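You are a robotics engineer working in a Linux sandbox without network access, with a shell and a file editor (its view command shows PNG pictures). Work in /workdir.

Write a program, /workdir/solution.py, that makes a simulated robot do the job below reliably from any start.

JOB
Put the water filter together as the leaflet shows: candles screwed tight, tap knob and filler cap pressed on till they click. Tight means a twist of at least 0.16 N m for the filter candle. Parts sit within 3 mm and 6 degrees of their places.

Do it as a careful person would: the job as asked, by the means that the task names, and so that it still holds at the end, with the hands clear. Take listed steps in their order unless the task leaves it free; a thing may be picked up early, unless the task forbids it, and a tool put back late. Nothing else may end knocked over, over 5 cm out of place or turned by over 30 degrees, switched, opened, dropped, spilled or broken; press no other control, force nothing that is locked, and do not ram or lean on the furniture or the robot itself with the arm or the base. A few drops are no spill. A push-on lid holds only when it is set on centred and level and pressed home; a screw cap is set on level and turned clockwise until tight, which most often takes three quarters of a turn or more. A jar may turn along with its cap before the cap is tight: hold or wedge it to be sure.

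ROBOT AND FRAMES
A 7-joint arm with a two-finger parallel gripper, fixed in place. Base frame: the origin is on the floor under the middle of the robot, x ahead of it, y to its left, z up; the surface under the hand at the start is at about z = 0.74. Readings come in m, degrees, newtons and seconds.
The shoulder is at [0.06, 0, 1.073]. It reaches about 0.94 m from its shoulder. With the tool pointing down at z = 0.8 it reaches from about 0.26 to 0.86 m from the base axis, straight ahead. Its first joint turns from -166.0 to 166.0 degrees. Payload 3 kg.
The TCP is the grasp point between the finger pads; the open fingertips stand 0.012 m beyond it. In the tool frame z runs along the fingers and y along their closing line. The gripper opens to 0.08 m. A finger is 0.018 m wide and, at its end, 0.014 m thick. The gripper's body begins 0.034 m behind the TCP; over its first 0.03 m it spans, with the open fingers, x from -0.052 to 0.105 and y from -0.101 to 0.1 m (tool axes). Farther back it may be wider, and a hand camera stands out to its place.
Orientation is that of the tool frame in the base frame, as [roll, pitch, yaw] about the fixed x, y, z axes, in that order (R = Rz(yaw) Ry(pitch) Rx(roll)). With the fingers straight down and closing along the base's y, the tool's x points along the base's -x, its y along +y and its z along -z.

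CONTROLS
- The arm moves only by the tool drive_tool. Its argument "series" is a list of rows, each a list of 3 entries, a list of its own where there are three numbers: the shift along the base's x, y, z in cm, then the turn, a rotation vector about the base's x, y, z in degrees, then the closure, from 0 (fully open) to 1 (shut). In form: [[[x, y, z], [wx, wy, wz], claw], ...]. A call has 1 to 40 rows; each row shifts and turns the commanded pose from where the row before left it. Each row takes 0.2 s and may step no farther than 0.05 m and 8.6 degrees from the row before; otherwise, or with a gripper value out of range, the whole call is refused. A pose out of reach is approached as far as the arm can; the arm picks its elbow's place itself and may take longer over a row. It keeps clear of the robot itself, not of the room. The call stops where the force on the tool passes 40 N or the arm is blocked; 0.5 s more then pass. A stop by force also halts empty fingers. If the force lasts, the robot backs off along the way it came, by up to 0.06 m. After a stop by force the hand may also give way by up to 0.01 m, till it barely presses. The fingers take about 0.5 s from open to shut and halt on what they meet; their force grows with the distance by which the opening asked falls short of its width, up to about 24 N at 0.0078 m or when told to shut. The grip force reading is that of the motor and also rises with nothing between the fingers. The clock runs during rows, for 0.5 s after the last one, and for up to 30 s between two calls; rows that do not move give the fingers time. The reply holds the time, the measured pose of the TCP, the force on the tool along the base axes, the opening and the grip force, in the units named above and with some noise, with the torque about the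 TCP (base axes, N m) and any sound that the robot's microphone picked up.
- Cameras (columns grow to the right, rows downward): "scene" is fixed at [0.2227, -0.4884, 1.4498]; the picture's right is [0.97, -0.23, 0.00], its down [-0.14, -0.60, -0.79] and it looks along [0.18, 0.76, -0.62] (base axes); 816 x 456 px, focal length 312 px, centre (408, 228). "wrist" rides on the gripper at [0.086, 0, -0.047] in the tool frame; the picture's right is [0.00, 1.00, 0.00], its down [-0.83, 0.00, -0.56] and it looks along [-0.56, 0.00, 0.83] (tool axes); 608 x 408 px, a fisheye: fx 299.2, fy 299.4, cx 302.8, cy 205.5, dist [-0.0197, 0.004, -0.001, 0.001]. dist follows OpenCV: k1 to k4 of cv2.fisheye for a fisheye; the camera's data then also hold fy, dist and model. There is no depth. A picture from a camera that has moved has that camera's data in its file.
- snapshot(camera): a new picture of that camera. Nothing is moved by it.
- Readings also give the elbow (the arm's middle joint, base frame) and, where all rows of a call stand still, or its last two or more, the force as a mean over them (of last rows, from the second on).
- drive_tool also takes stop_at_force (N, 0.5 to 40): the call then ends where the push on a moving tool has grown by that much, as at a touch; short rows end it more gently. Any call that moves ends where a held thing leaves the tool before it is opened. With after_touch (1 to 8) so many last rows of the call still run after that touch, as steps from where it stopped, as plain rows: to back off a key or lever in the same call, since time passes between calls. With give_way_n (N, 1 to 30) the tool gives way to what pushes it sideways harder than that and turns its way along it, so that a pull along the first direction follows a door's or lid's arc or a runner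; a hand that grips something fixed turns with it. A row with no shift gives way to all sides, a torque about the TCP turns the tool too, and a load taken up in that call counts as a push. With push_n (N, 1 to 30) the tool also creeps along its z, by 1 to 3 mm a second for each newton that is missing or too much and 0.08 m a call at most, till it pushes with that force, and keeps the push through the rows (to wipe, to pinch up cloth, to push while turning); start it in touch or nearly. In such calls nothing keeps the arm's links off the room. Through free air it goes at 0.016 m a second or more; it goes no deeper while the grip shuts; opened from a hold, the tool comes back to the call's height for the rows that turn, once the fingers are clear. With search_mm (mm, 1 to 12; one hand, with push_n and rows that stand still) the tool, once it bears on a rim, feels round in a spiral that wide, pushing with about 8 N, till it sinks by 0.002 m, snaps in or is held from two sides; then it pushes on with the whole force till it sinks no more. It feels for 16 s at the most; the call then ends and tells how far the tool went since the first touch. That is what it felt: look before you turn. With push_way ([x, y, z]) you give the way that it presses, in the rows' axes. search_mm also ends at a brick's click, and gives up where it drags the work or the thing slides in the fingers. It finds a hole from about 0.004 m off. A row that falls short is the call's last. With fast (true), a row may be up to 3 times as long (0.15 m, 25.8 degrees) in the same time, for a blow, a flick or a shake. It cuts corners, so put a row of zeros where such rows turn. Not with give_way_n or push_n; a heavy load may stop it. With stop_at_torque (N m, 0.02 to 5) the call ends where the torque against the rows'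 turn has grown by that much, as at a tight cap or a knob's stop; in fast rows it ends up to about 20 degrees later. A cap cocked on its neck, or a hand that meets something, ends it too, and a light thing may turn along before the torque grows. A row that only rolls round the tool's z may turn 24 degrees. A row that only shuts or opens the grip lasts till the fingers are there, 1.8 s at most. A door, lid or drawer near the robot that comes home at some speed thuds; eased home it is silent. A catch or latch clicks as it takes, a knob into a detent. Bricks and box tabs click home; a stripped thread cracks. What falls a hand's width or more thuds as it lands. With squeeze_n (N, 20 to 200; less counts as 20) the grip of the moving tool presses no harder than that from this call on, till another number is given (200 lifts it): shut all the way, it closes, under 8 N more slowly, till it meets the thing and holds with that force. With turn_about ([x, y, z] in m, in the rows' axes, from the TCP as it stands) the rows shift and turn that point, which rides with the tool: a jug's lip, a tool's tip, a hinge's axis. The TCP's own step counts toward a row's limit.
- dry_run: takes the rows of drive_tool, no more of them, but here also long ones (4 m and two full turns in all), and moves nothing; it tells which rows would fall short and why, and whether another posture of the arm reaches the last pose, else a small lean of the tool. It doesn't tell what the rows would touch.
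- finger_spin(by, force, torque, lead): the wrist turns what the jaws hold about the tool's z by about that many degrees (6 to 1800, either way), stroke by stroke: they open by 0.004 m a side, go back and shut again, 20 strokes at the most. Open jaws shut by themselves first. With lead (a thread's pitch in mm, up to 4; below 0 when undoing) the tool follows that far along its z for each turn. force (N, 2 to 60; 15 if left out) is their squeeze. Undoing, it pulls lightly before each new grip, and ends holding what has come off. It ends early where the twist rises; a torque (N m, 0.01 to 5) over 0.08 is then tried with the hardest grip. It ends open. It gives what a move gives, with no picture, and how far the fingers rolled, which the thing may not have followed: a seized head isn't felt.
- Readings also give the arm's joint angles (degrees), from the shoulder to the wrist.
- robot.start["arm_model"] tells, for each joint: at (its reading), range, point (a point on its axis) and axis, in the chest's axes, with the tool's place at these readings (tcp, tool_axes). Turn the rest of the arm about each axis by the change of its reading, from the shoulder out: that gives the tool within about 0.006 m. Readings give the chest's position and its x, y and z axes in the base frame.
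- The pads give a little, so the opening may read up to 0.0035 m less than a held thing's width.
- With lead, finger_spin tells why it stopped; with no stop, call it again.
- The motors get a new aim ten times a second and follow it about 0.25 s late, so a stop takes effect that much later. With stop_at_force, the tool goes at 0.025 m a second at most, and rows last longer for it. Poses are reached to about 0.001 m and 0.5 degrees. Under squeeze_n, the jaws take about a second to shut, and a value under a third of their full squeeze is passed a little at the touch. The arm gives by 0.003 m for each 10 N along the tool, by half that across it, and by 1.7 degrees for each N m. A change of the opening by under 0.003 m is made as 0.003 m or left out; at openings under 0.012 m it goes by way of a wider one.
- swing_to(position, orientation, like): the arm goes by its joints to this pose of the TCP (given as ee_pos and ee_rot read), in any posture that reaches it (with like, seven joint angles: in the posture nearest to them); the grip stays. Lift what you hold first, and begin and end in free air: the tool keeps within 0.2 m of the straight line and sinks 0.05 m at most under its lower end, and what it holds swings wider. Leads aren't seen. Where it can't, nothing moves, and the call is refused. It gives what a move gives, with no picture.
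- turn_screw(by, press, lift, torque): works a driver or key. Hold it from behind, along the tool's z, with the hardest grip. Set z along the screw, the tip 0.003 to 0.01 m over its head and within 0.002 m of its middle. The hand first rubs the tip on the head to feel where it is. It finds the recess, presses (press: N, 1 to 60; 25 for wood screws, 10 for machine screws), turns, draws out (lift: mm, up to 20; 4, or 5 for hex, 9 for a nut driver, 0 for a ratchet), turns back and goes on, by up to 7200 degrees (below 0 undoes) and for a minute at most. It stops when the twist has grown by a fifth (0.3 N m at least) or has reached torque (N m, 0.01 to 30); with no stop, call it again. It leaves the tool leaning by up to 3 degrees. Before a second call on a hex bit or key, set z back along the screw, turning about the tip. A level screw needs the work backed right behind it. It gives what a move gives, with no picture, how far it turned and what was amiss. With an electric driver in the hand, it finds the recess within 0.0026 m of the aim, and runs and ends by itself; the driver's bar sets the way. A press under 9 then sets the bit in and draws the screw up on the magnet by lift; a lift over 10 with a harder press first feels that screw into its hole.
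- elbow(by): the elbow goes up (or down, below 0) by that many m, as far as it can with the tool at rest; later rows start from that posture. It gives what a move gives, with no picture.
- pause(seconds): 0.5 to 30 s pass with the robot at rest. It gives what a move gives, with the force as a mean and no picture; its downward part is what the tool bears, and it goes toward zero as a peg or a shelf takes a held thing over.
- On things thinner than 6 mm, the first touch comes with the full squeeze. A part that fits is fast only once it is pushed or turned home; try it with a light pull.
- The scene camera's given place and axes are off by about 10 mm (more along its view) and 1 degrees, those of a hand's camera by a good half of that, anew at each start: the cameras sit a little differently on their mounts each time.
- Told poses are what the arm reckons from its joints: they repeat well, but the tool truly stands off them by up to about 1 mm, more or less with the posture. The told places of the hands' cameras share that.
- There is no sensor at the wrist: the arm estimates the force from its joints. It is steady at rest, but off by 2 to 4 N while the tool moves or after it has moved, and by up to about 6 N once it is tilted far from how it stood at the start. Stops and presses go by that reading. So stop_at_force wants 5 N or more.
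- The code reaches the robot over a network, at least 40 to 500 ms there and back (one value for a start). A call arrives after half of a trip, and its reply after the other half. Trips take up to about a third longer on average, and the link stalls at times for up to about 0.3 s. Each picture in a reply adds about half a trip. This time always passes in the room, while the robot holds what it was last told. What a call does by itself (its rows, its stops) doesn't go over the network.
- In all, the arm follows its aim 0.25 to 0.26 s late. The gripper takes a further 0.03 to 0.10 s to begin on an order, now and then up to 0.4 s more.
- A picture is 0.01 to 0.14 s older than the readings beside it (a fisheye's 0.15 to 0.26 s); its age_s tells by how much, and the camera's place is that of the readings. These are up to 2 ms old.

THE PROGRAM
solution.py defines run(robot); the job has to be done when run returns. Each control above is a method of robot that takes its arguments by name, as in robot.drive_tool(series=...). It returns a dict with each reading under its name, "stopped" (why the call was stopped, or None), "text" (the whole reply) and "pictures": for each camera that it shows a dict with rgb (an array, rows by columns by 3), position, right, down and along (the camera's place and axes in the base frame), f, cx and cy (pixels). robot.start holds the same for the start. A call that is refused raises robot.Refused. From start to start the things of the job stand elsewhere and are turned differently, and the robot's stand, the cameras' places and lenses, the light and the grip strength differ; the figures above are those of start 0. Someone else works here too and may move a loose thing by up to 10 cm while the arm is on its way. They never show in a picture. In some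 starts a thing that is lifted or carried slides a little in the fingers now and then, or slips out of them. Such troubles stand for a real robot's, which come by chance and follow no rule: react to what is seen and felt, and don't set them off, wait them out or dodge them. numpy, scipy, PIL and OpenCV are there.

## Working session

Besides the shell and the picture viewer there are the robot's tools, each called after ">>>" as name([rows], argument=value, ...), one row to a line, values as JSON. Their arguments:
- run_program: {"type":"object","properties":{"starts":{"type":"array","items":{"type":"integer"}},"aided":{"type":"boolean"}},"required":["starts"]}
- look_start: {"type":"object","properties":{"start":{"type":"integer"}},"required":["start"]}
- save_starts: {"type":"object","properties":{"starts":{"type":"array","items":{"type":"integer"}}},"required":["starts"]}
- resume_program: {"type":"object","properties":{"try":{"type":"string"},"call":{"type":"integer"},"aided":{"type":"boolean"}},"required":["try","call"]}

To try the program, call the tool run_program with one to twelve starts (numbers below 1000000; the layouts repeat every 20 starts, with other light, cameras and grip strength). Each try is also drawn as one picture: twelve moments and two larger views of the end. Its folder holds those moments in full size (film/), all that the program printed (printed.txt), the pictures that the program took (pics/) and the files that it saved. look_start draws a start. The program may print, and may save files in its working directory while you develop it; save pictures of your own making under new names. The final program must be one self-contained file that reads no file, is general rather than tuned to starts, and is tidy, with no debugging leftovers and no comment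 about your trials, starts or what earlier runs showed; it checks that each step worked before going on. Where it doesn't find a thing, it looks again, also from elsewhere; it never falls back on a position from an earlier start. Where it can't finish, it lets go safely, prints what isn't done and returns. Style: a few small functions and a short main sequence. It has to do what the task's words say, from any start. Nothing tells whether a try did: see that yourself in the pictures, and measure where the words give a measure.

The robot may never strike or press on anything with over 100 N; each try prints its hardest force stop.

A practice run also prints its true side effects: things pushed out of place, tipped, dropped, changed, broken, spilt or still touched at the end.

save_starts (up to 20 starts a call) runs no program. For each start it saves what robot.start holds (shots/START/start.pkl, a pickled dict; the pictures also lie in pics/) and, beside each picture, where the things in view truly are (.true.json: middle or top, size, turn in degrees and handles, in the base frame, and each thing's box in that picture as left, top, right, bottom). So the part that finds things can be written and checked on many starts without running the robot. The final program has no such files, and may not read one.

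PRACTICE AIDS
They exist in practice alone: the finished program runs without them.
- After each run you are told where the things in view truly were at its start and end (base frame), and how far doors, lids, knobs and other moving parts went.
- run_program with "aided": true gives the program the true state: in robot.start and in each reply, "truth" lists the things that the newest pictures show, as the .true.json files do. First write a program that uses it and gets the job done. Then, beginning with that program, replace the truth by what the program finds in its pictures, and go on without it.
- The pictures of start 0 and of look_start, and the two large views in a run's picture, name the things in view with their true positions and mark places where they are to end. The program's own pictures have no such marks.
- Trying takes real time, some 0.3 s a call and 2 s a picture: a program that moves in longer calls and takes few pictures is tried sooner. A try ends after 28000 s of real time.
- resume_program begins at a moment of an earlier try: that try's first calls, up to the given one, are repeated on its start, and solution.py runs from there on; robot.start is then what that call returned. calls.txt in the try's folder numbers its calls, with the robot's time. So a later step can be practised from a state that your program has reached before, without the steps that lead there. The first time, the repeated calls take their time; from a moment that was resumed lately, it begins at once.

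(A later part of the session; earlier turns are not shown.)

```bash
cd /workdir; cat src/c_arm.py src/d_plan.py
```

```text
# ---------------------------------------------------------------- the arm

SHOULDER = np.array([0.06, 0, 1.073])
STRETCH = 0.711
STROKE = 0.08


def facing(place, heading, lean=0):
    """A tool pose, fingers down, whose camera looks towards `heading`; `lean` tips the fingers that way."""
    return pose(place) @ spin(Z, heading) @ spin(Y, 180 - lean)


def wrist_turn(tool):
    """The tool's heading from straight outward, counted the way the last joint gets there."""
    return (bearing(-tool[:3, 0]) - bearing(tool[:3, 3] - SHOULDER) + 135) % 360 - 135


def wrist_frame(tool):
    """The wrist's frame with the elbow up: x runs to the tool's axis, y along the housing that stands out sideways."""
    frame, flange = tool @ spin(X, 180), tool[:3, 3] - 0.207 * tool[:3, 2]
    return pose(flange - tool[:3, 3]) @ frame @ spin(Z, bearing((flange - SHOULDER) @ frame[:3, :3])) @ shift(-88)


def stretch(tool):
    return norm(wrist_frame(tool)[:3, 3] - SHOULDER)


def reachable(tool):
    return stretch(tool) <= STRETCH and -90 < wrist_turn(tool) < 180


def within_reach(tool, limit=STRETCH):
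    while stretch(tool) > limit:
        tool = nudged(tool, 2 * MM * unit((SHOULDER - tool[:3, 3]) * [1, 1, 0]))
    return tool


def leg(start, goal, speed):
    """Poses from start to goal, eased at both ends, a row apart."""
    move = goal[:3, 3] - start[:3, 3]
    swing = (bearing(goal[:3, 3] - SHOULDER) - bearing(start[:3, 3] - SHOULDER) + 180) % 360 - 180
    swing += wrist_turn(goal) - wrist_turn(start)
    tip = turn_between(start, spin(Z, -swing) @ goal)
    count = int(np.ceil(max(norm(move) / (0.2 * speed), (abs(swing) + norm(tip)) / 7.5, 0.01)))
    pace = np.minimum(np.minimum(np.arange(count + 2) + 1, np.arange(count + 2)[::-1] + 1), 2.0) if count > 1 else np.ones(1)
    shares = np.cumsum(pace) / pace.sum()
    return [nudged(nudged(start, move * s, tip * s), turn=Z * swing * s) for s in shares]


class Arm:
    """Keeps the commanded pose and the latest readings, and turns poses into rows."""

    def __init__(self, robot):
        self.robot, self.reading, self.closure, self.clicked = robot, robot.start, 0.0, False
        self.aim = self.tool

    @property
    def tool(self):
        frame = pose(self.reading["ee_pos"])
        frame[:3, :3] = Rotation.from_euler("xyz", self.reading["ee_rot"], degrees=True).as_matrix()
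        return frame

    @property
    def opening(self):
        return self.reading["opening"]

    @property
    def holds(self):
        """Whether something keeps the fingers wider than they were told to be."""
        return self.opening > STROKE * (1 - self.closure) + 0.5 * MM

    def follow(self, poses, **options):
        """Drives through the poses; tells why it was stopped, or None."""
        for first in range(0, len(poses), 40):
            chain = [self.aim, *poses[first:first + 40]]
            series = [[((b - a)[:3, 3] * 100).tolist(), turn_between(a, b).tolist(), self.closure]
                      for a, b in zip(chain, chain[1:])]
            self.reading = self.robot.drive_tool(series=series, **options)
            self.aim = chain[-1]
            self.clicked |= bool(re.search("snap|click", str(self.reading.get("heard"))))
            if "out of reach" in self.reading["text"]:
                self.aim = self.tool
                return "out of reach"
            if self.reading["stopped"]:
                way = unit((chain[-1] - chain[0])[:3, 3])
                aim = nudged(chain[-1], way * (way @ (self.tool - chain[-1])[:3, 3]))
                self.aim = aim if norm((aim - self.tool)[:3]) < 0.02 and norm((aim - self.tool)[:3, 3]) < 3 * MM else self.tool
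                break
        return self.reading["stopped"]

    def move(self, *goals, speed=0.2, **options):
        poses = [within_reach(step, STRETCH + 5 * MM) for a, b in zip([self.aim, *goals], goals) for step in leg(a, b, speed)]
        return self.follow(poses + poses[-1:] * 2, **options)

    def rise(self, height, speed=0.1):
        return self.move(within_reach(nudged(self.aim, Z * height)), speed=speed)

    def creep(self, goal, force=6, share=1.0, lift=0.0):
        """Goes slowly, by the way of `lift` above it, a share of the way from the measured pose to the goal; stops at a touch."""
        aim = nudged(self.aim, share * (goal - self.tool)[:3, 3], share * turn_between(self.tool, goal))
        return self.move(nudged(aim, Z * lift), aim, speed=0.025, stop_at_force=force)

    def align(self, goal, tolerance):
        """Comes down to the goal, and again from just above while the joints' friction leaves it off; tells if it got near."""
        stopped = self.creep(goal)
        for _ in range(6):
            if stopped or norm((goal - self.tool)[:3, 3] * [1, 1, 0.6]) < tolerance:
                break
            stopped = self.creep(goal, share=0.7, lift=0.008)
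        return norm((goal - self.tool)[:3, 3]) < 2.5 * MM

    def jaws(self, opening):
        self.closure = 1 - min(opening / STROKE, 1)
        for _ in range(3):
            if not self.follow([self.aim] * 3):
                break

    def take(self, reading):
        self.reading = reading
        self.aim = self.tool

    def cross(self, *goals):
        """Moves through free air; an elbow that has drifted sideways on the way is then swung back up, a little higher."""
        stopped = self.move(*goals)
        joints, above = self.reading["joint angles"], within_reach(nudged(goals[-1], Z * 0.06))
        if abs(joints[2]) > 27 and not stopped:
            like = [bearing(above[:3, 3] - SHOULDER), 20, 0, joints[3], 0, joints[5], -wrist_turn(above)]
            angles = Rotation.from_matrix(above[:3, :3]).as_euler("xyz", degrees=True)
            with contextlib.suppress(self.robot.Refused):
                self.take(self.robot.swing_to(position=above[:3, 3].tolist(), orientation=angles.tolist(), like=like))
                self.move(goals[-1])


# ---------------------------------------------------------------- the leaflet's steps, and how each part is held

class Grip:
    """A way to hold a part, by where the fingertips go (mm, in `frame` on the part) and the width between them.
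    With `roll` the hand comes in leaning sideways, for reach, and the part tips to follow as the fingers shut."""

    def __init__(self, tip, heading, lean, roll, spare, width, squeeze, cost, frame):
        self.tool = frame @ facing(np.array(tip) * MM, heading, lean) @ shift(z=-12)
        self.entry = nudged(self.tool, turn=X * roll)
        self.width, self.squeeze, self.opening = width * MM, squeeze * MM, min((width + 2 * spare) * MM, STROKE)
        self.lean, self.cost = lean, cost + (abs(lean) + roll) / 10 + 4 / spare


def grips(tips, width, headings=range(0, 360, 10), leans=(0, -8, 8, -16, 16, 24, 32), rolls=(0,), spares=(10, 5),
          squeeze=0, cost=0, frame=np.eye(4)):
    return [Grip(*choice, width, squeeze, cost, frame) for choice in itertools.product(tips, headings, leans, rolls, spares)]


GRIPS = {
    DISH: grips([(x, y, 7) for x in (-38.6, 38.6) for y in (-6, -9)], 2.4, [90], (6, 9, 12), spares=[6], cost=1)
    + grips([(0, 0, 4)], 56, (0, 180)),
    GRID: grips([(0, y, 14) for y in (-6, -9, -12)], 72, (90, 270), (0, 3, 6, 9, 12), spares=[4]) + grips([(0, 0, 8)], 48, (0, 180)),
    LOWER: grips([(0, -46.6, 72)], 3, (0, 180), (0, -8, 8), spares=[12]),
    UPPER: grips([(0, -46.6, 50)], 3, (0, 180), (0, -8, 8, -16, 16), (0, 6, 12, 18, 24), [14]),
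    KNOB: grips([(0, 0, 8)], 25), CARTRIDGE: grips([(0, 0, 61)], 15), WASHER: grips([(0, 0, 5)], 31.2, squeeze=28.5),
    CANDLE: grips([(0, 0, 61)], 24.6), COVER: grips([(0, 0, 35)], 56), SIEVE: grips([(0, 0, 23)], 56), CAP: grips([(0, 0, 16)], 21)}
ASLANT = (33, 147, 213, 327)  # the headings that leave the fingers room to open inside the upper tank
LEANS = {kind: 32 for kind in GRIPS} | {WASHER: 0, CANDLE: 0, KNOB: 16, CAP: 16}
WAISTS = {CARTRIDGE: (38, 44), CANDLE: (40, 38), WASHER: (4, 31.2), KNOB: (8, 25), SIEVE: (22, 56), CAP: (9, 56)}  # height, width
RIGHTING_LEANS = range(-50, 41, 10)


def fallen_grips(thing):
    """Grips across the waist of a part that has fallen over."""
    height, width = WAISTS[thing.kind]
    level = inv(thing.frame) @ pose(carry(thing.frame, Z * height * MM), Z * bearing(thing.frame[:3, 2]))
    choices = grips([(0, 0, -3)], width, leans=RIGHTING_LEANS, squeeze=GRIPS[thing.kind][0].squeeze / MM, frame=level)
    return [grip for grip in choices if abs(grip.tool[2, 1]) < 0.15]


class Step:
    """A part, the part that takes it, and where it rests there before any pressing or screwing.
    It engages `depth` mm above that seat and is let go `drop` mm above it."""

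    def __init__(self, kind, base, seat, depth, drop=0):
        self.kind, self.base, self.seat = kind, base, seat
        self.rim, self.drop = (depth - drop) * MM, drop * MM


STEPS = [Step(DISH, STAND, shift(0, -97.2, 7), 6, 3.5), Step(GRID, DISH, shift(z=3.5), 11),
         Step(LOWER, STAND, shift(z=84), 8), Step(KNOB, LOWER, shift(0, -97, 40.2), 8, 0.3),
         Step(CARTRIDGE, LOWER, shift(z=3.7), 10), Step(UPPER, LOWER, shift(z=88), 12),
         *(Step(WASHER, UPPER, shift(x, 0, 4), 22.5, 23.5) for x in STUDS),
         *(Step(CANDLE, UPPER, shift(x, 0, 16.8), 7.5) for x in STUDS),
         Step(COVER, UPPER, shift(z=68.5), 8), Step(SIEVE, COVER, shift(z=24), 20), Step(CAP, SIEVE, shift(z=25.5), 6.5)]
THREAD = 4.8 * MM


# ---------------------------------------------------------------- room for the hand

HAND_ENDS = np.array([(0, -104, -48), (0, 104, -48), (108, 0, -48), (-52, 0, -48)]) * MM
WRIST_BALLS = np.array([(shift(88) @ spin(Z, swing) @ shift(-88, y))[:3, 3] for swing in (-16, 6) for y in (0, 40, 80)])
SIGHT_LINE = np.linspace((86, 0, -47), (36, 0, -8), 12) * MM
BODY = hand_boxes(0)[4:]


class Room:
    """The things near the hand's way, and the outline of the area that's known to hold nothing else."""

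    def __init__(self, things, outline, *frames):
        points, places = np.vstack([thing.cloud() for thing in things]), np.array(frames)[:, :3, 3]
        near = (points > places.min(0) - [0.25, 0.25, 0.1]).all(1) & (points < places.max(0) + [0.25, 0.25, 1]).all(1)
        self.points, self.outline, self.floor = points[near], outline, things[0].place[2]

    def clearance(self, tool, boxes):
        """The gap, up to 30 mm, between the things or the bench and the wrist or these boxes of the tool frame."""
        balls = carry(wrist_frame(tool), WRIST_BALLS)
        gap = cdist(self.points[self.points[:, 2] > balls[:, 2].min() - 0.086], balls).min(initial=0.086) - 0.056
        gap = min(gap, balls[:, 2].min() - 0.056 - self.floor, carry(tool, HAND_ENDS)[:, 2].min() - self.floor)
        local = carry(inv(tool), self.points)
        local = local[((local > boxes.min((0, 1)) - gap) & (local < boxes.max((0, 1)) + gap)).all(1)]
        for low, high in boxes:
            gap = beyond(local - (low + high) / 2, (high - low) / 2).min(initial=gap) if gap > 0 else gap
        return gap

    def cost(self, tool, boxes):
        """How awkward this pose of the hand is; infinite where it can't be taken."""
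        if not reachable(tool):
            return np.inf
        gap = self.clearance(tool, boxes)
        if gap < 2 * MM:
            return np.inf
        outside = max(-cv2.pointPolygonTest(self.outline, corner[:2].tolist(), True) for corner in carry(tool, HAND_ENDS))
        blind = cdist(self.points, carry(tool, SIGHT_LINE)).min(initial=1) < 5 * MM
        return 12 * MM / gap + 3 * blind + (max(outside, 0) / 0.04) ** 2 + ((wrist_turn(tool) - 45) / 150) ** 2

    def best_release(self, kind, tool, seat):
        """The least awkward pose that brings a part to the seat, if `tool` is the hand's pose on it; and its cost."""
        headings = np.array(ASLANT if kind is WASHER else range(0, 360, 10))
        tools = [seat @ spin(Z, yaw) @ tool for yaw in ([0] if kind.period or tilt(seat) > 3 else headings - bearing(-tool[:3, 0]))]
        costs = [self.cost(nudged(tool, Z * 0.002), BODY) for tool in tools]
        return tools[np.argmin(costs)], min(costs)


class Bench:
    """The parts that are built in and those that are still loose."""

    def __init__(self, built, loose):
        self.built, self.loose = built, loose
        points = np.vstack([thing.cloud() for thing in self.things])
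        self.area = cv2.convexHull(np.float32(points[:, :2]))
        self.outline = cv2.convexHull(np.float32(np.vstack([points, SHOULDER])[:, :2]))

    @property
    def things(self):
        return self.built + self.loose

    def base(self, step):
        return next(thing for thing in self.built if thing.kind is step.base)

    def seat(self, step):
        return self.base(step).frame @ step.seat

    def sits(self, thing, step):
        off = inv(self.seat(step)) @ thing.frame
        return thing.kind is step.kind and norm(off[:2, 3]) < 5 * MM and abs(off[2, 3]) < 3 * MM and tilt(off) < 4

    def move_filter(self, frame):
        change = frame @ inv(self.built[0].frame)
        for thing in self.built:
            thing.frame = change @ thing.frame

    def room(self, absent, *frames):
        return Room([thing for thing in self.things if thing not in absent], self.outline, *frames)

    def best_grip(self, thing, seat, lean=90, absent=(), limit=20):
        """The least awkward grip that can be taken where the thing is and let go at the seat, with its cost."""
        here, there = self.room([thing, *absent], thing.frame), self.room([thing, *absent], seat)
        best, least, releases = None, limit, {}
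        choices = [grip for grip in GRIPS[thing.kind] if abs(grip.lean) <= lean and not thing.fallen]
        for grip in sorted(choices, key=lambda grip: grip.cost):
            key = grip if thing.kind.period else grip.lean
            if key not in releases and grip.cost < least:
                releases[key] = there.best_release(thing.kind, grip.tool, seat)[1]
            if grip.cost + releases.get(key, np.inf) < least:
                cost = grip.cost + releases[key] + here.cost(thing.frame @ grip.entry, hand_boxes(grip.opening))
                if cost < least:
                    best, least = grip, cost
        return best, least

    def free_spot(self, thing, shun):
        """A frame on the bench, within easy reach and away from the place `shun`, with the most room for the thing."""
        stand, (*half, height) = self.built[0].frame, thing.kind.box[1]
        points = carry(inv(stand), np.vstack([other.cloud()[::5] for other in self.things if other is not thing]))
        berth = 0.4 * np.maximum(points[:, 2], height)

        def openness(spot):
            place, gaps = carry(stand, spot), beyond(points[:, :2] - spot[:2], half)
            margins = [gaps.min() - 0.01, cv2.pointPolygonTest(self.area, place[:2].tolist(), True) - half[1] + 0.01,
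                       norm((place - shun)[:2]) - 0.11, 0.74 - norm((place - SHOULDER)[:2]),
                       beyond(spot[:2] + [0, 0.135], np.add(half, [0.145, 0.08])) if height > 0.045 else 1]
            return (gaps - berth).min() if min(margins) > 0 else min(margins) - 1
        spots = (np.array([x, y, 0]) * MM for x in range(-300, 450, 15) for y in range(-240, 150, 15))
        spot = max(spots, key=openness)
        return stand @ pose(spot) if openness(spot) > -1 else thing.frame

    def shut_in(self, step):
        """The loose parts that would be hard to get at beside the filter, once this step has made it taller."""
        filter_then = [*self.built, Thing(step.kind, self.seat(step))]
        for thing in self.loose if step.kind in (LOWER, UPPER) else []:
            room, lean = Room(filter_then, self.outline, thing.frame), LEANS[thing.kind] if step.kind is UPPER else 90
            tools = (thing.frame @ grip.entry for grip in GRIPS[thing.kind] if abs(grip.lean) <= lean)
            if thing.kind is not step.kind and not any(reachable(tool) and room.clearance(tool, BODY) > 8 * MM for tool in tools):
                yield thing

    def righting(self, thing, spot):
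        """The grip, and the frame at the spot, that leave a fallen part nearest to upright, or else its top towards the robot."""
        here, there = self.room([thing], thing.frame), self.room([thing], spot)
        best, least = (None, spot), np.inf
        for grip in fallen_grips(thing):
            taking = grip.cost / 2 + here.cost(thing.frame @ grip.tool, hand_boxes(grip.opening))
            for heading, lean in itertools.product(range(0, 360, 20), RIGHTING_LEANS) if taking < 12 else []:
                frame = facing(spot[:3, 3], heading, lean) @ inv(grip.tool)
                cost = taking + abs(lean) / 20 + tilt(frame) / 4 + 3 * frame[:3, 2] @ unit((spot[:3, 3] - SHOULDER) * [1, 1, 0])
                if cost < least and min(abs(tilt(frame) - tip) for tip in (0, 10, 18, *LIES[thing.kind])) <= 5:
                    frame = rested(thing.kind, frame, spot[:3, 3])
                    cost += there.cost(frame @ grip.tool, BODY)
                    if cost < least:
                        best, least = (grip, frame), cost
        return best

    def clearing_move(self, thing, seat):
        """Thing, grip and spot for setting the thing aside, or else the neighbour that most bars it from the seat."""
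        near = sorted(self.loose, key=lambda other: norm(other.place - thing.place))[1:5]
        for other in [thing, *sorted(near, key=lambda other: self.best_grip(thing, seat, absent=[other])[1])[:2]]:
            spot = self.free_spot(other, thing.place)
            if spot is not other.frame and not other.aside:
                grip, spot = self.righting(other, spot) if other.fallen else (self.best_grip(other, spot, limit=8)[0], spot)
                if grip:
                    return other, grip, spot

    def next_move(self, step):
        """The thing to take next, the grip, and a spot to set it aside on (None where it goes to its seat)."""
        seat = nudged(self.seat(step), Z * step.drop)
        wanted = [(thing, *self.best_grip(thing, seat, LEANS[step.kind])) for thing in self.loose if thing.kind is step.kind]
        thing, grip, cost = min(wanted, key=lambda choice: choice[2])
        awkward = [other for other in self.loose if other.fallen] + [other for other in self.shut_in(step) if not other.aside]
        for other in awkward + ([thing] if cost > (19 if thing.aside else 9.5) else []):
            move = self.clearing_move(other, seat if other is thing else self.free_spot(other, other.place))
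            if move:
                return move
        if not grip:
            raise Trouble(f"the hand has no room to take the {step.kind.name}")
        return thing, grip, None
```

```bash
cd /workdir; cat src/e_job.py src/f_main.py
```

```text
# ---------------------------------------------------------------- the robot at the bench

class Job:
    """The arm with its camera, what's known of the bench, and the part in the hand."""

    def __init__(self, robot):
        self.robot, self.arm = robot, Arm(robot)
        self.camera = Camera(self.arm.tool, robot.start["pictures"]["wrist"])
        self.home, self.site, self.bench = self.arm.tool, None, None
        self.held = self.hold = self.taken_from = None

    def look(self):
        return View(self.camera, self.robot.snapshot(camera="wrist")["pictures"]["wrist"], self.arm.reading)

    def boxes(self):
        """The hand and its load, as boxes in the tool frame."""
        boxes = hand_boxes(max(self.arm.opening, STROKE * (1 - self.arm.closure)))
        if self.held:
            load = carry(self.hold, self.held.kind.cloud)
            boxes = np.vstack([boxes, [[load.min(0), load.max(0)]]])
        return boxes

    def safe_height(self):
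        """The tool's height at which hand and load pass over any loose part, wherever that has been put."""
        tallest = max((thing.kind.box[1, 2] for thing in self.bench.loose if thing is not self.held), default=0)
        return self.site[2, 3] + tallest + self.boxes()[:, 1, 2].max() + 0.015

    def travel(self, goal):
        """Goes to the pose, over all that's in the way."""
        start, boxes = self.arm.aim, self.boxes()
        room = self.bench.room([self.held], start, goal)
        lowest = max(start[2, 3], goal[2, 3], self.safe_height() if norm((goal - start)[:2, 3]) > 0.015 else 0)
        for height in lowest + np.arange(0, 0.35, 0.015):
            route = [within_reach(nudged(end, Z * (height - end[2, 3]))) for end in (start, goal)]
            if all(room.clearance(tool, boxes) > 0.02 for tool in leg(*route, 0.1)):
                break
        self.arm.cross(*route, within_reach(goal))

    def visit(self, tool):
        """Goes with open fingers to the pose, or as far above it as keeps the hand clear."""
        self.arm.closure = 0
        while self.bench.room([], tool).clearance(within_reach(tool), hand_boxes(STROKE)) < 0.025:
            tool = nudged(tool, Z * 0.02)
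        self.travel(tool)

    def look_from(self, tool):
        self.visit(tool) if self.bench else self.arm.cross(tool)
        return self.look()


# ---------------------------------------------------------------- finding what stands where

BENCH = 0.74
SURE = 0.45
SURVEY = [((-210, -40, 270), 100, 0), ((-130, -60, 250), 5, -12), ((0, -170, 290), 90, 10),
          ((140, -110, 260), 175, 0), ((230, -130, 250), 90, -12), ((220, -130, 230), 20, 12)]


def survey_poses(site, sideways=0):
    yaw = bearing(site[:3, 0])
    return [facing(carry(site, np.add(place, [sideways, 0, 0]) * MM), yaw + heading, lean) for place, heading, lean in SURVEY]


def poses_round(place):
    outward = bearing(place - SHOULDER)
    return [facing([*place[:2], BENCH + 0.19], outward + turn) @ shift(20) for turn in (-60, 30, 120)]


def find_stand(job):
    start = bearing(job.home[:3, 3] - SHOULDER)
    for ahead in start, start - 45, start + 45:
        place = SHOULDER + 0.42 * spin(Z, ahead)[:3, 0] + 0.03 * Z
        views = [job.look_from(facing(place, ahead + turn, 10)) for turn in (-45, 0, 45)]
        area = pose([*SHOULDER[:2], BENCH], Z * (ahead - 90)) @ shift(y=550), 1.6, 0.8
        stand, found = find(STAND, views, area, [], 4 * MM)
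        note("stand", stand, found)
        if found > 0.35:
            return stand
    raise Trouble("the stand isn't in sight")


def calibrate(stand, views):
    """Finds the camera's mount from where each picture alone shows the stand."""
    for span, step in (27, 3), (9, 1.5):
        rows, misses = [np.diag([0, 0, 0.1, 0, 0, 0])], [np.zeros(6)]
        for view in views:
            seen = Thing(STAND, stand.frame)
            best_of(seen, [view], [], around(seen.frame, [(axis, span, step) for axis in (X, Y, Z)]))
            fit([seen], [view], [], np.array([20, 20, 20, 0.5, 0.5, 3]), (6, 4, 3))
            weight = match(seen, [view], []) ** 2
            rows.append(weight * np.c_[np.eye(3), -view.frame[:3, :3]])
            misses.append(weight * (seen.place - stand.place))
        change = np.linalg.lstsq(np.vstack(rows), np.concatenate(misses), rcond=None)[0]
        stand.frame = nudged(stand.frame, change[:3])
        views[0].camera.mount = views[0].camera.mount @ pose(change[3:])
        fit([stand], views, [], ON_BENCH, (6, 4, 3, 2), calibrate=True)


def survey(job):
    """Finds the stand, calibrates the camera on it, and finds every part."""
    for _ in range(3):
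        job.camera.mount = job.camera.told
        stand = find_stand(job)
        views = [job.look_from(tool) for tool in survey_poses(stand.frame)]
        calibrate(stand, views)
        note("calibrated %s" % np.round([match(stand, [view], []) for view in views], 2), stand, match(stand, views, []))
        if min(match(stand, [view], []) for view in views) > 0.25:
            break
    job.site, job.bench = stand.frame, Bench([stand], [])
    missing = take_stock(job, views, PARTS)
    fit(job.bench.things, views, job.bench.things, ON_BENCH, (3, 2, 1.5, 1.5), calibrate=True)
    job.site = stand.frame
    search(job, missing)
    job.bench = Bench([stand], job.bench.loose)


def take_stock(job, views, missing):
    """Brings the bench up to date from the pictures; returns the kinds of the parts that are still missing."""
    bench, area = job.bench, (job.site @ shift(30, -20), 1.04, 0.56)
    for thing in [thing for thing in bench.loose if in_view(thing, views, bench.things)]:
        if settle(thing, views, bench.things) < SURE:
            note("gone", thing, match(thing, views, bench.things))
            bench.loose.remove(thing)
            missing = [*missing, thing.kind]
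    unseen = []
    for kind in sorted(missing, key=[STAND, *PARTS].index):
        thing, found = find(kind, views, area, bench.loose if kind is STAND else bench.things)
        if found < 0.7 and kind in LIES and job.taken_from is not None:
            fallen, better = find_fallen(kind, views, area, bench.things)
            note("fallen %.0f" % (tilt(fallen.frame) if fallen else 0), fallen, better)
            thing, found = (fallen, better) if better > max(found + 0.08, 0.55) else (thing, found)
        note("found " + kind.name, thing, found)
        if found < SURE:
            unseen.append(kind)
        elif kind is STAND:
            bench.move_filter(thing.frame)
            fit(bench.built, views, bench.things, ON_BENCH)
        else:
            bench.loose.append(thing)
    return unseen


def search(job, missing, *first_rounds):
    """Looks from one round of poses after another until no part is missing."""
    for tools in [*first_rounds, *(survey_poses(job.site, sideways) for sideways in (50, -50, 0))]:
        if missing:
            missing = take_stock(job, [job.look_from(tool) for tool in tools], missing)
    if missing:
        raise Trouble(f"no {missing[0].name} is in sight")


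def at_seat(job, thing, seat):
    """Looks for the part at its seat, where it may also lie askew; tells whether it's there."""
    things, views = job.bench.things, []
    for swing, tips in (0, ()), (40, [(X, 8, 8), (Y, 8, 8)]):
        if swing:
            job.travel(nudged(job.arm.aim, turn=Z * swing * np.sign(45 - wrist_turn(job.arm.aim))))
        views.append(job.look())
        fits = []
        for frame in around(seat, turns=tips):
            thing.frame = frame
            best_of(thing, views, things, around(frame, [(axis, 6 if tips else 3, 1.5) for axis in (X, Y, Z)]))
            fit([thing], views, things, FREE)
            fits.append((match(thing, views, things) - tilt(thing.frame) / 100, thing.frame))
        found, thing.frame = max(fits, key=lambda result: result[0])
        off = inv(seat) @ thing.frame
        note("seated %s %.1f" % ((off[:3, 3] / MM).round(1), tilt(off)), thing, found)
        if found > 0.35 and (swing or norm(off[:3, 3]) < 3 * MM and tilt(off) < 3):
            return True
    return False


def locate(job, thing, step):
    """Finds a part that has been let go, lost or moved: at the step's seat, or else on the bench."""
    place, seat = thing.place, job.bench.seat(step)
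    if thing not in job.bench.loose:
        search(job, [STAND])
    elif thing.kind is not step.kind or norm((place - seat[:3, 3])[:2]) > 0.06 or not at_seat(job, thing, seat):
        job.bench.loose.remove(thing)
        search(job, [thing.kind], poses_round(place))


# ---------------------------------------------------------------- taking a part

IN_GRIP = np.array([1, 0.05, 1, 1, 2, 0.1])


class Mishap(Exception):
    """A thing isn't where it was believed to be."""


def confirm(job, thing):
    """Looks whether the loose thing is still in its place, and fits it there; returns the picture."""
    view, before = job.look(), thing.frame
    others = [other for other in job.bench.things if other is not thing]
    found, rival = settle(thing, [view], others), find(thing.kind, [view], (before, 0.3, 0.3), others)[1]
    note("confirm rival %.2f" % rival, thing, found)
    if found < max(0.33, rival - 0.15):
        thing.frame = before
        raise Mishap(thing)
    return view


def fit_load(thing, view, things):
    """Fits the held thing as it sat, or else as it sits after sliding down or swinging between the pads."""
    start, pinch, edges = thing.frame, view.tool @ shift(z=8), view.edges_of(thing, things)
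    fit([thing], [view], things, IN_GRIP, about=pinch)
    firm, thing.frame = thing.frame, start
    best_of(thing, [view], things, around(start, [(Z, 9, 1)], [(pinch[:3, 1], 9, 1)], pinch[:3, 3]))
    fit([thing], [view], things, IN_GRIP, about=pinch)
    slid = gain(view, edges, firm, thing.frame)
    if slid < 0.05:
        thing.frame = firm
    note("load %d %.1f px %.2f" % (slid >= 0.05, drift(thing, view, start), slid), thing, match(thing, [view], things))
    return match(thing, [view], things)


def track_load(job, slack=2):
    """Looks whether the held part is still there, and whether it has slid by over `slack` pixels; returns the picture."""
    thing, view, things = job.held, job.look(), job.bench.things
    kept = thing.frame = view.tool @ job.hold
    if not job.arm.holds:
        job.held = None
        raise Mishap(thing)
    if len(view.edges_of(thing, things)) > 20 and fit_load(thing, view, things) < 0.25:
        raise Mishap(thing)
    if drift(thing, view, kept) > slack:
        job.hold = inv(view.tool) @ thing.frame
    return view


def approach(job, thing, grip):
    """Brings the open fingers round the thing, which is looked at from above and again from there."""
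    hover = nudged(thing.frame @ grip.entry, Z * 0.075)
    job.travel(nudged(hover, Z * max(job.safe_height() - hover[2, 3], 0)))
    above = confirm(job, thing)
    seen = thing.frame
    for _ in range(3):
        aimed = thing.frame
        arrived = job.arm.align(aimed @ grip.entry, 1 * MM)
        near = confirm(job, thing)
        if norm((thing.frame - seen)[:3, 3]) < 3 * MM:
            fit([thing], [above, near], job.bench.things, ON_BENCH, (2, 1.5))
            note("joint", thing, match(thing, [above, near], job.bench.things))
        if arrived and norm((thing.frame - aimed)[:3, 3]) < 1.5 * MM:
            return
    if not arrived:
        raise Mishap(thing)


def pick(job, thing, grip):
    arm = job.arm
    arm.closure = 1 - grip.opening / STROKE
    approach(job, thing, grip)
    arm.jaws(grip.squeeze)
    if not arm.holds or not -4.5 * MM < arm.opening - grip.width < 3 * MM:
        arm.jaws(grip.opening)
        raise Mishap(thing)
    miss = (inv(arm.tool) @ thing.frame @ grip.entry)[:3, 3]
    job.held, job.hold, job.taken_from = thing, pose(miss * [1, 0, 1]) @ inv(grip.tool), thing.frame
    arm.rise(0.03)
    track_load(job, slack=0)


# ---------------------------------------------------------------- putting a part in its place

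FEELS = [(0, 0), (0, 0), (1.3, 0), (-1.3, 0), (0, 1.3), (0, -1.3)]


def carry_over(job, seat, height):
    """Brings the held part over the seat, turned as suits the hand; returns the seat turned that way."""
    goal = job.bench.room([job.held], seat).best_release(job.held.kind, inv(job.hold), seat)[0]
    job.travel(nudged(goal, Z * height))
    return goal @ job.hold


def release(job):
    job.arm.jaws(max(job.arm.opening + 0.006, 0.015))
    job.held = None
    job.arm.rise(0.05)


def set_down(job, spot):
    spot = carry_over(job, spot, 0.04)
    with contextlib.suppress(Mishap):
        track_load(job)
    if job.held:
        job.arm.creep(nudged(spot @ inv(job.hold), -Z * 0.003), 5)
        job.held.frame = spot
    release(job)


def line_up(job, step, offset):
    """Brings the held part over its base, to just above where it engages; returns the hand's pose for letting go."""
    base, things, view = job.bench.base(step), job.bench.things, track_load(job)
    before = base.frame
    if uncovered(base, view, things) < 0.2 or settle(base, [view], things) < 0.35:
        base.frame = before
        if max(match(thing, [view], things) for thing in job.bench.built) < 0.35:
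            raise Mishap(base)
    note("base", base, match(base, [view], things))
    for _ in range(3):
        goal, hold = nudged(job.bench.seat(step) @ offset @ inv(job.hold), Z * step.drop), job.hold
        job.arm.align(nudged(goal, Z * (step.rim + 0.002)), 0.4 * MM)
        track_load(job)
        if hold is job.hold:
            break
    return goal


def insert(job, step):
    """Lowers the held part into its seat. Where it catches it's pushed a little harder; off a rim it's lifted again."""
    arm, seat = job.arm, job.bench.seat(step)
    turn = pose(turn=turn_between(np.eye(4), inv(seat) @ carry_over(job, nudged(seat, Z * step.drop), step.rim + 0.027)))
    for feel in FEELS:
        goal = line_up(job, step, shift(*feel) @ turn)
        for force in 5, 10:
            stopped = arm.creep(nudged(goal, -Z * (0.001 if step.drop else 0.005)), force)
            job.held.frame, left = arm.tool @ job.hold, (arm.tool - goal)[2, 3]
            note("in %s" % ((arm.tool - goal)[:3, 3] / MM).round(1), job.held, 0)
            if not stopped or left < (1.2 if step.drop else 2.5) * MM:
                return release(job)
            if left > step.rim - 2 * MM:
                break
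        arm.move(nudged(goal, Z * (step.rim + 0.027)), speed=0.05)
    raise Mishap(job.bench.base(step))


def move_part(job, step):
    """Takes the step's part to its seat, or first sets aside what's in the way."""
    thing, grip, spot = job.bench.next_move(step)
    aside = spot is not None and not thing.fallen
    pick(job, thing, grip)
    insert(job, step) if spot is None else set_down(job, spot)
    confirm(job, thing) if aside else locate(job, thing, step)
    thing.aside = aside


def put_in(job, step):
    """Goes on until a picture shows the step's part in its seat, finding again whatever has moved; returns the part."""
    bench = job.bench
    for _ in range(14):
        try:
            move_part(job, step)
        except Mishap as mishap:
            note("MISHAP", mishap.args[0], 0)
            set_down(job, job.taken_from) if job.held else job.arm.rise(0.05)
            locate(job, *mishap.args, step)
        for thing in bench.loose:
            if bench.sits(thing, step):
                off = inv(bench.seat(step)) @ thing.frame
                thing.frame = bench.seat(step) @ pose(np.clip(off[:3, 3], -MM, MM) * [1, 1, 0], Z * bearing(off[:3, 0]))
                bench.loose.remove(thing)
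                bench.built.append(thing)
                return thing
    raise Trouble(f"the {step.kind.name} doesn't get into its seat")


# ---------------------------------------------------------------- pressing on and screwing tight

TIGHT = 0.26


def press(job, thing, tool, opening):
    """Pushes the thing down from this pose of the hand, harder at each try, until it clicks."""
    arm = job.arm
    arm.closure, arm.clicked = 1 - opening / STROKE, False
    job.travel(nudged(tool, Z * 0.015))
    arm.align(tool, 0.7 * MM)
    for force in 16, 24, 32:
        if not arm.clicked:
            arm.creep(nudged(tool, -Z * 0.02), force)
            arm.move(nudged(arm.tool, Z * 0.0005))
    arm.rise(0.05, 0.03)
    if not arm.clicked:
        raise Trouble(f"the {thing.kind.name} doesn't click")
    thing.frame = thing.frame @ shift(z=-2)


def press_knob(job, knob):
    """One open finger presses the knob while the hand's body keeps the light tank from tipping."""
    tank = next(thing for thing in job.bench.built if thing.kind is LOWER)
    press(job, knob, tank.frame @ facing(np.array([0, -47, 73]) * MM, 180), STROKE)


def press_cap(job, cap):
    press(job, cap, facing(carry(cap.frame, Z * 0.045), bearing(-job.arm.tool[:3, 0])), 0)


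def screw(job, candle):
    """Turns the candle down its stud until it takes the twist without turning on."""
    arm, tight = job.arm, False
    tool = job.bench.room([candle], candle.frame).best_release(CANDLE, GRIPS[CANDLE][0].tool, candle.frame)[0]
    arm.closure = 1 - 0.04 / STROKE
    job.travel(nudged(tool, Z * 0.03))
    arm.align(tool, 0.7 * MM)
    for _ in range(6):
        if not tight:
            arm.take(job.robot.finger_spin(by=1440, force=24, torque=TIGHT, lead=1.6))
            reason = arm.reading["stopped"] or ""
            slips = re.search(r"at about ([\d.]+) N m", reason)
            tight = float(slips[1]) > 0.2 if slips else "twist" in reason and arm.reading["fingers rolled"] < 30
    release(job)
    home = nudged(candle.frame, -Z * THREAD)
    if not (tight and at_seat(job, candle, home) and (candle.frame - home)[2, 3] < THREAD / 2):
        raise Trouble("a filter candle doesn't get tight")
    candle.frame = home


def assemble(job, step):
    """Does one step of the leaflet."""
    thing = put_in(job, step)
    fasten = {KNOB: press_knob, CANDLE: screw, CAP: press_cap}.get(step.kind)
    if fasten:
        fasten(job, thing)


def withdraw(job):
    """Puts back what the hand still holds, and takes the hand clear."""
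    if job.held and job.arm.holds:
        job.arm.rise(0.04, 0.03)
        set_down(job, job.taken_from)
    if job.bench:
        job.arm.rise(0.05)
        job.visit(job.home)


def run(robot):
    job, steps = Job(robot), list(STEPS)
    try:
        survey(job)
        while steps:
            assemble(job, steps[0])
            steps.pop(0)
        print("The water filter is put together.")
    except (Trouble, Mishap, robot.Refused) as trouble:
        print(f"Stopped: {trouble}. Not fitted: {', '.join(step.kind.name for step in steps)}.")
    withdraw(job)
```

```bash
cd /workdir; cat dev/debug.py; cat lg.sh sm.sh fl.sh; cat dev/vv.py; sed -n 72,84p src/b_sight.py
```

```text
# ======== development only
import pickle, os, time, re
CFG = {}
exec(open('/workdir/dev/cfg.py').read(), CFG)
KINDS = {k.name: k for k in [STAND, *PARTS]}
TN = {'filter stand': STAND, 'drip dish': DISH, 'drip grid': GRID, 'clear lower tank': LOWER, 'mineral cartridge': CARTRIDGE, 'blue upper tank': UPPER, 'red sealing washer': WASHER, 'filter cover': COVER, 'green filler sieve': SIEVE, 'blue tap knob': KNOB, 'filter candle': CANDLE, 'blue filler cap': CAP}
LOG = []; DEV = dict(n=0, truth=[], job=None, views=[])
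def log(*a):
    LOG.append(' '.join(str(x) for x in a)); open('log.txt', 'a').write(LOG[-1] + '\n')
def note(tag, thing, m):
    if thing is None: return log('   .', tag)
    job = DEV['job']; S = job.site if job.site is not None else np.eye(4)
    L = inv(S) @ thing.frame; H = inv(job.arm.tool) @ thing.frame; e = ''
    c = [t for t in DEV['truth'] if TN.get(t['name']) is thing.kind]
    if c:
        mid = carry(thing.frame, (thing.kind.cloud.min(0) + thing.kind.cloud.max(0)) / 2)
        t = min(c, key=lambda t: norm(t['centre'] - mid)); e = 'err %s tilt %s' % (((mid - t['centre']) / MM).round(1), t['tilt'])
    log('   .', tag, thing.kind.name.split()[-1], 'm%.2f' % m, 'S', (L[:3, 3] / MM).round(1), 'up', np.degrees(L[:2, 2]).round(1), 'yaw %.1f' % bearing(L[:3, 0]), 'H', (H[:3, 3] / MM).round(1), e)
def watch(job, r):
    if not r.get('truth') or not job.held: DEV['inhand'] = None; return
    tool = job.arm.tool; mid = carry(tool @ job.hold, job.held.kind.box.mean(0))
    c = [t for t in r['truth'] if TN.get(t['name']) is job.held.kind]
    if not c: return log('   . TRUE held thing not in truth')
    t = min(c, key=lambda t: norm(t['centre'] - mid)); now = carry(inv(tool), np.array(t['centre'])) / MM
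    if DEV.get('inhand') is not None and norm(now - DEV['inhand']) > 2: log('   . TRUE SLIDE', t['name'], (now - DEV['inhand']).round(1), 'tilt', t['tilt'], 'at', np.round(t['centre'], 3))
    DEV['inhand'] = now
class Spy:
    def __init__(self, robot): self._r = robot; self.start = robot.start; self.Refused = robot.Refused
    def __getattr__(self, name):
        def call(**k):
            job = DEV['job']
            if name == 'drive_tool' and job and job.held and DEV.get('k') in CFG.get('DROP', []) and DEV.get('k') not in DEV.setdefault('dropped', []) and len(k['series']) > 14 and len(k) == 1 and job.held.kind is STEPS[DEV['k']].kind:
                DEV['dropped'].append(DEV['k']); rng = np.random.default_rng(int(job.arm.reading['t'] * 1000)); n = int(rng.integers(3, 0.62 * len(k['series'])))
                wide = max(0, 1 - (job.arm.opening + 0.012) / STROKE); rows = k['series'][:n] + [[a, b, wide] for a, b, _ in k['series'][n:n + 4]]
                self._r.drive_tool(series=rows); DEV['n'] += 2
                r = dict(self._r.drive_tool(series=[[[0, 0, 0], [0, 0, 0], k['series'][0][2]]] * 4)); r['stopped'] = 'the held thing left the tool'; log('#%d' % DEV['n'], 'TEST DROP', job.held.kind.name, r['ee_pos']); return r
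            r = getattr(self._r, name)(**k); DEV['n'] += 1
            if r.get('truth'): DEV['truth'] = r['truth']
            if name == 'snapshot':
                job = DEV['job']; p = r['pictures'][k['camera']]; DEV['v'] = DEV.get('v', 0) + 1
                pickle.dump(dict(pic=p, opening=job.arm.opening, ee_pos=job.arm.reading['ee_pos'], truth=r.get('truth'), state=dump(job)), open('v%03d.pkl' % DEV['n'], 'wb'))
                log('#%d' % DEV['n'], 'snapshot'); watch(job, r); return r
            o = {a: b for a, b in k.items() if a not in ('series', 'position', 'orientation', 'like')}
            extra = [l for l in r['text'].split('\n') if not re.match(r'(t|ee_pos|ee_rot|ft_force|wrist_torque|opening|finger_force|joint angles|elbow|chest|joints allow|truth)', l) and l.strip()]
            miss = ''
            if name == 'drive_tool' and 'ee_pos' in r:
                miss = 'rows %d' % len(k['series'])
            log('#%d' % DEV['n'], name, o, miss, *(['t%.0f' % r['t'], 'p', r['ee_pos'], 'F', r['ft_force'], 'T', r['wrist_torque'], 'o%.1f' % (r['opening'] * 1000), 'q', np.round(r['joint angles']).astype(int)] if 'ee_pos' in r else []), re.sub(r'mean force: [^]]*]|; the commanded pose now[^|]*|[^|]*stops so far[^|]*', '', '|'.join(extra)).replace('the force on the tool changed by as much as was asked', 'FORCE')[:600])
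            return r
        return call
def dump(job):
    d = {k: v for k, v in vars(job).items() if k not in ('robot', 'arm', 'camera', 'bench', 'held')}
    s = dict(d=d, told=job.camera.told, mount=job.camera.mount, aim=job.arm.aim, closure=job.arm.closure, n=DEV['n'], S=DEV.get('S'))
    if job.bench:
        B = job.bench; pk = lambda L: [(t.kind.name, {k: v for k, v in vars(t).items() if k != 'kind'}) for t in L]
        s.update(built=pk(B.built), loose=pk(B.loose), B={k: v for k, v in vars(B).items() if k not in ('built', 'loose')}, held=B.loose.index(job.held) if job.held in B.loose else None)
    return s
def unpack(L):
    out = []
    for n, d in L:
        t = Thing(KINDS[n], None); vars(t).update(d if isinstance(d, dict) else dict(frame=d)); out.append(t)
    return out
def restore(robot, s):
    job = Job.__new__(Job); job.robot = robot; job.arm = Arm.__new__(Arm); job.arm.robot = robot; job.arm.reading = robot.start; job.arm.aim = s['aim']; job.arm.closure = s['closure']; job.arm.clicked = False
    job.camera = Camera.__new__(Camera); job.camera.told = s['told']; job.camera.mount = s['mount']; vars(job).update(s['d'])
    job.bench = Bench(unpack(s['built']), unpack(s['loose'])); vars(job.bench).update(s.get('B', {})); job.held = None if s['held'] is None else job.bench.loose[s['held']]
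    DEV['n'] = s['n']; DEV['S'] = s['S']
    return job
def checkpoint(job, k):
    job.arm.follow([job.arm.aim]); pickle.dump(dump(job), open('state%d.pkl' % k, 'wb')); log('=== checkpoint', k, 'call', DEV['n'], 'cpu %.0f' % time.process_time())
def run(robot):
    import traceback
    np.set_printoptions(suppress=True, linewidth=200); robot = Spy(robot)
    try:
        if CFG.get('RESUME'):
            R = CFG['RESUME']; first = R[1]
            job = DEV['job'] = restore(robot, pickle.load(open('/workdir/runs/%s/state%d.pkl' % R, 'rb')) if len(R) == 2 else pickle.load(open('/workdir/runs/%s/v%03d.pkl' % (R[0], R[2]), 'rb'))['state'])
            if job.held and not job.arm.holds: job.held.frame = job.taken_from; job.held = None
        else:
            job = DEV['job'] = Job(robot); survey(job); first = 0
            d = inv(job.camera.told) @ job.camera.mount; log('mount', (d[:3, 3] / MM).round(2), turn_between(np.eye(4), d).round(2), 'z %.4f' % job.bench.built[0].place[2])
        if CFG.get('TEST'):
            return exec(open(CFG['TEST']).read(), globals() | dict(job=job, robot=robot, arm=job.arm))
        for k in range(first, CFG.get('LAST', len(STEPS))):
            checkpoint(job, k); DEV['k'] = k
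            try: assemble(job, STEPS[k])
            except Trouble as e:
                if k not in CFG.get('DROP', []) or k == 13: raise
                log('FAILED step', k, e); print('SKIPPED', k, e); job.arm.rise(0.05)
        checkpoint(job, k + 1); print('DONE')
    except Exception as e:
        log('FAILED', traceback.format_exc()); print('FAILED', repr(e))
    withdraw(job)
#!/bin/bash
# lg.sh run width from to
f=$(ls -d /workdir/runs/$1* | head -1)
awk -v a=${3:-0} -v b=${4:-9999} '/^#[0-9]+/{n=substr($1,2)+0} n>=a&&n<=b' $f/log.txt | sed "s,|[^|]*stops so far[^|]*,," | grep -v "snapshot$\|\. others" | sed "s/ T \[[^]]*\]//; s/drive_tool//; s/'stop_at_force'/saf/; s/ q \[[^]]*\]//; s/ rows [0-9]*//; s/  */ /g; s/\[ /[/g; s/ \]/]/g; s/stopped in row//; s/out of reach, approached as far as the arm can/OOR/" | cut -c1-${2:-250}
#!/bin/bash
# sm.sh run... : the unusual events of tries
for r in "$@"; do for f in /workdir/runs/$r*; do echo "-- $(basename $f) $(grep -c '\. in \[' $f/log.txt) ins"
awk '/^#[0-9]+/{n=$1} /=== checkpoint/{k=$3} /MISHAP|TRUE|TEST DROP|found.*tilt (.|..|...)X|out of reach.*stretched|\. gone|\. load 1|passed|left the tool|blocked|FAILED|heard: (th|cr)/{print "k" k, n, $0}' $f/log.txt | sed "s/ T \[[^]]*\]//; s/drive_tool//; s/'stop_at_force'/saf/; s/ q \[[^]]*\]//; s/ rows [0-9]*//; s/  */ /g; s/\[ /[/g; s/ \]/]/g; s/ up \[[^]]*\]//; s/ yaw [-0-9.]*//" | cut -c1-${W:-130} | head -${N:-12}
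done; done
#!/bin/bash
# fl.sh run : drops and their recovery
for f in /workdir/runs/$1*; do echo "-- $(basename $f)"
awk '/^#[0-9]+/{n=$1} /=== checkpoint/{k=$3} /MISHAP|TEST DROP|left the tool.*o0\.0|\. found |FAILED|Error/{if(k!="")print "k" k, n, $0}' $f/log.txt | sed -E "s/ H \[[^]]*\]//; s/ +/ /g; s/\[ /[/g; s/ \]/]/g; s/ up \[[^]]*\]//; s/ yaw [-0-9.]*//; s/ \. found [a-z]+ [a-z]+/ f/; s/ \. MISHAP ([a-z]+).*/ MISHAP \1/; s/m0\./m/; s/\.[0-9]*([] ])/\1/g; s/TEST DROP.* ([a-z]+) \[.*/DROP \1/; s/#[0-9]+ #/#/" | cut -c1-${W:-100} | head -${N:-40} | tr '\n' '|'; echo
done
# vv.py run n1 n2 ... : shows the dev snapshots, with the believed edges if suffixed by 'e'; 'z' zooms on the fingers
from lib import *
KINDS={k.name:k for k in [STAND,*PARTS]}
def load(run,n):
    D=pickle.load(open(glob.glob('/workdir/runs/%s*/v%03d.pkl'%(run,n))[0],'rb')); s=D['state']
    cam=Camera.__new__(Camera); cam.told=s['told']; cam.mount=s['mount']; v=View(cam,D['pic'],dict(opening=D['opening'],ee_pos=D.get('ee_pos',(camera_frame(D['pic'])@inv(cam.told))[:3,3])))
    th=[Thing(KINDS[n],d['frame'] if isinstance(d,dict) else d) for n,d in s.get('built',[])+s.get('loose',[])]
    D['held']=None
    if s.get('held') is not None: D['held']=th[len(s['built'])+s['held']]; D['held'].frame=v.tool@s['d']['hold']
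    return v,th,D
if __name__=='__main__':
    ims=[]
    for a in sys.argv[2:]:
        v,th,D=load(sys.argv[1],int(a.rstrip('ez'))); k=2.0 if 'z' in a else 1.15
        im=draw(v,th if 'e' in a else [],k=k)
        if 'z' in a: im=im[:469,150:849]
        ims.append(im)
    mosaic(ims,2,'/workdir/pics/m.png')
            _, enter, leave = crossing(box, local, self.camera.mount[:3, 3])
            seen &= leave <= enter
        return seen

    def stray(self, colour, things):
        """The map of a colour, less what these things account for."""
        image = self.colours[colour].copy()
        for thing in things:
            if thing.kind.colour == colour:
                cv2.fillConvexPoly(image, cv2.convexHull(np.int32(self.project(thing.cloud()))), 0)
        return image

    def edges_of(self, thing, others):
```

```bash
cd /workdir; grep -n "checkpoint" runs/029_start52/log.txt | tail -3; ./lg.sh 029_start52 170 | grep -n "checkpoint 8" 
```

```text
834:=== checkpoint 13 call 596 cpu 59
889:=== checkpoint 14 call 635 cpu 61
944:=== checkpoint 15 call 674 cpu 63
266:=== checkpoint 8 call 229 cpu 35
```

```bash
cd /workdir; ./lg.sh 029_start52 200 229 262; cd dev; python3 vv.py 029_start52 249e 249
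```

```text
#229 {} t483 p [0.5145, 0.5722, 1.0046] F [-0.5, -0.1, -0.3] o36.3 
=== checkpoint 8 call 229 cpu 35
#230 {} t488 p [0.7134, 0.3094, 0.8399] F [-0.4, -0.5, 0.0] o51.4 
 . confirm rival 0.95 washer m0.95 S [323.5 -45.3 -0.] up [0. -0.] yaw -0.1 H [-1.9 -0.7 100.5] err [-0.9 -0.5 -0.6] tilt 0
#232 {saf: 6} t493 p [0.7117, 0.3106, 0.7575] F [-1.3, 0.7, 1.0] o51.4 
#233 {saf: 6} t496 p [0.712, 0.3117, 0.756] F [1.5, 0.4, 0.2] o51.4 
 . confirm rival 0.80 washer m0.80 S [323.4 -45.3 -0.] up [0. -0.] yaw -0.1 H [0.1 0.1 16.6] err [-1. -0.5 -0.6] tilt 0
 . joint washer m0.88 S [323.5 -45.3 -0.] up [0. -0.] yaw -0.1 H [0.1 0.1 16.6] err [-1. -0.5 -0.6] tilt 0
#235 {} t498 p [0.712, 0.3118, 0.756] F [1.1, 0.2, 0.0] o30.0 
#236 {} t500 p [0.7115, 0.3117, 0.786] F [-0.7, -0.2, 0.0] o30.0 
 . load 0 2.2 px 0.00 washer m0.66 S [322.9 -45.7 30.7] up [-0.1 0.5] yaw 0.2 H [-0.1 0. 15.9] err [-0.6 0.7 -0.9] tilt 0
#239 TEST DROP sealing washer [0.6663, 0.3752, 1.0254]
 . TRUE SLIDE red sealing washer [-218.8 119. 94.2] tilt 0 at [0.516 0.573 0.92]
 . MISHAP washer m0.00 S [246. -32.5 270.1] up [0.1 0.2] yaw -46.5 H [-0.1 0. 15.9] err [150.2 -197.7 93.5] tilt 0
#241 {} t508 p [0.6662, 0.3754, 1.076] F [0.5, -0.4, 0.0] o28.1 
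#242 {} t515 p [0.6484, 0.3845, 0.9302] F [0.0, -0.1, 0.3] o79.5 
#244 {} t520 p [0.6567, 0.358, 0.9303] F [-0.1, -0.3, -0.5] o79.5 
#246 {} t524 p [0.6832, 0.3664, 0.9305] F [-0.2, 0.0, -0.3] o79.5 
 . found sealing washer washer m0.93 S [280.7 -39.6 -0.] up [-0. -0.] yaw -0.0 H [12.1 17.3 191.1] err [-0.2 -0.3 -0.6] tilt 0
#248 {} t532 p [0.6857, 0.3457, 0.8407] F [0.0, 0.5, -0.9] o51.4 
 . confirm rival 0.00 washer m0.00 S [280.5 -38.9 -0.] up [-0. -0.] yaw -0.0 H [-0.2 0.7 101.3] err [0.1 0.3 -0.6] tilt 0
 . MISHAP washer m0.00 S [280.7 -39.6 -0.] up [-0. -0.] yaw -0.0 H [0. 0.1 101.3] err [-0.2 -0.3 -0.6] tilt 0
#250 {} t535 p [0.6855, 0.346, 0.8904] F [-0.5, -0.3, -0.7] o51.4 
#251 {} t538 p [0.6689, 0.3566, 0.9299] F [0.2, -0.1, 0.0] o79.5 
#253 {} t542 p [0.6753, 0.3289, 0.9299] F [-0.2, 0.0, -0.7] o79.5 
#255 {} t547 p [0.7029, 0.3351, 0.9305] F [-0.4, 1.3, -0.8] o79.5 
 . found sealing washer washer m0.95 S [280.8 -39.4 -0.] up [-0. 0.] yaw -0.0 H [-20. -0.2 191.1] err [0. -0.2 -0.6] tilt 0
#257 {} t555 p [0.6856, 0.3457, 0.8404] F [-1.3, 1.2, -0.5] o51.4 
 . confirm rival 0.00 washer m0.00 S [280.8 -38.9 -0.] up [-0. 0.] yaw -0.0 H [-0.7 0.7 101.] err [0.3 0.2 -0.6] tilt 0
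 . MISHAP washer m0.00 S [280.8 -39.4 -0.] up [-0. 0.] yaw -0.0 H [-0.4 0.3 101.] err [0. -0.2 -0.6] tilt 0
#259 {} t558 p [0.6852, 0.3459, 0.8905] F [-0.8, -0.4, 0.1] o51.4 
#260 {} t560 p [0.6683, 0.356, 0.9299] F [-1.3, 0.2, 0.0] o79.5 
#261 swing_to {} t562 p [0.669, 0.3565, 0.99] F [-0.5, 0.3, 0.4] o79.5 
#262 {} t564 p [0.6693, 0.3559, 0.9301] F [-0.4, -0.7, 0.3] o79.5 
```

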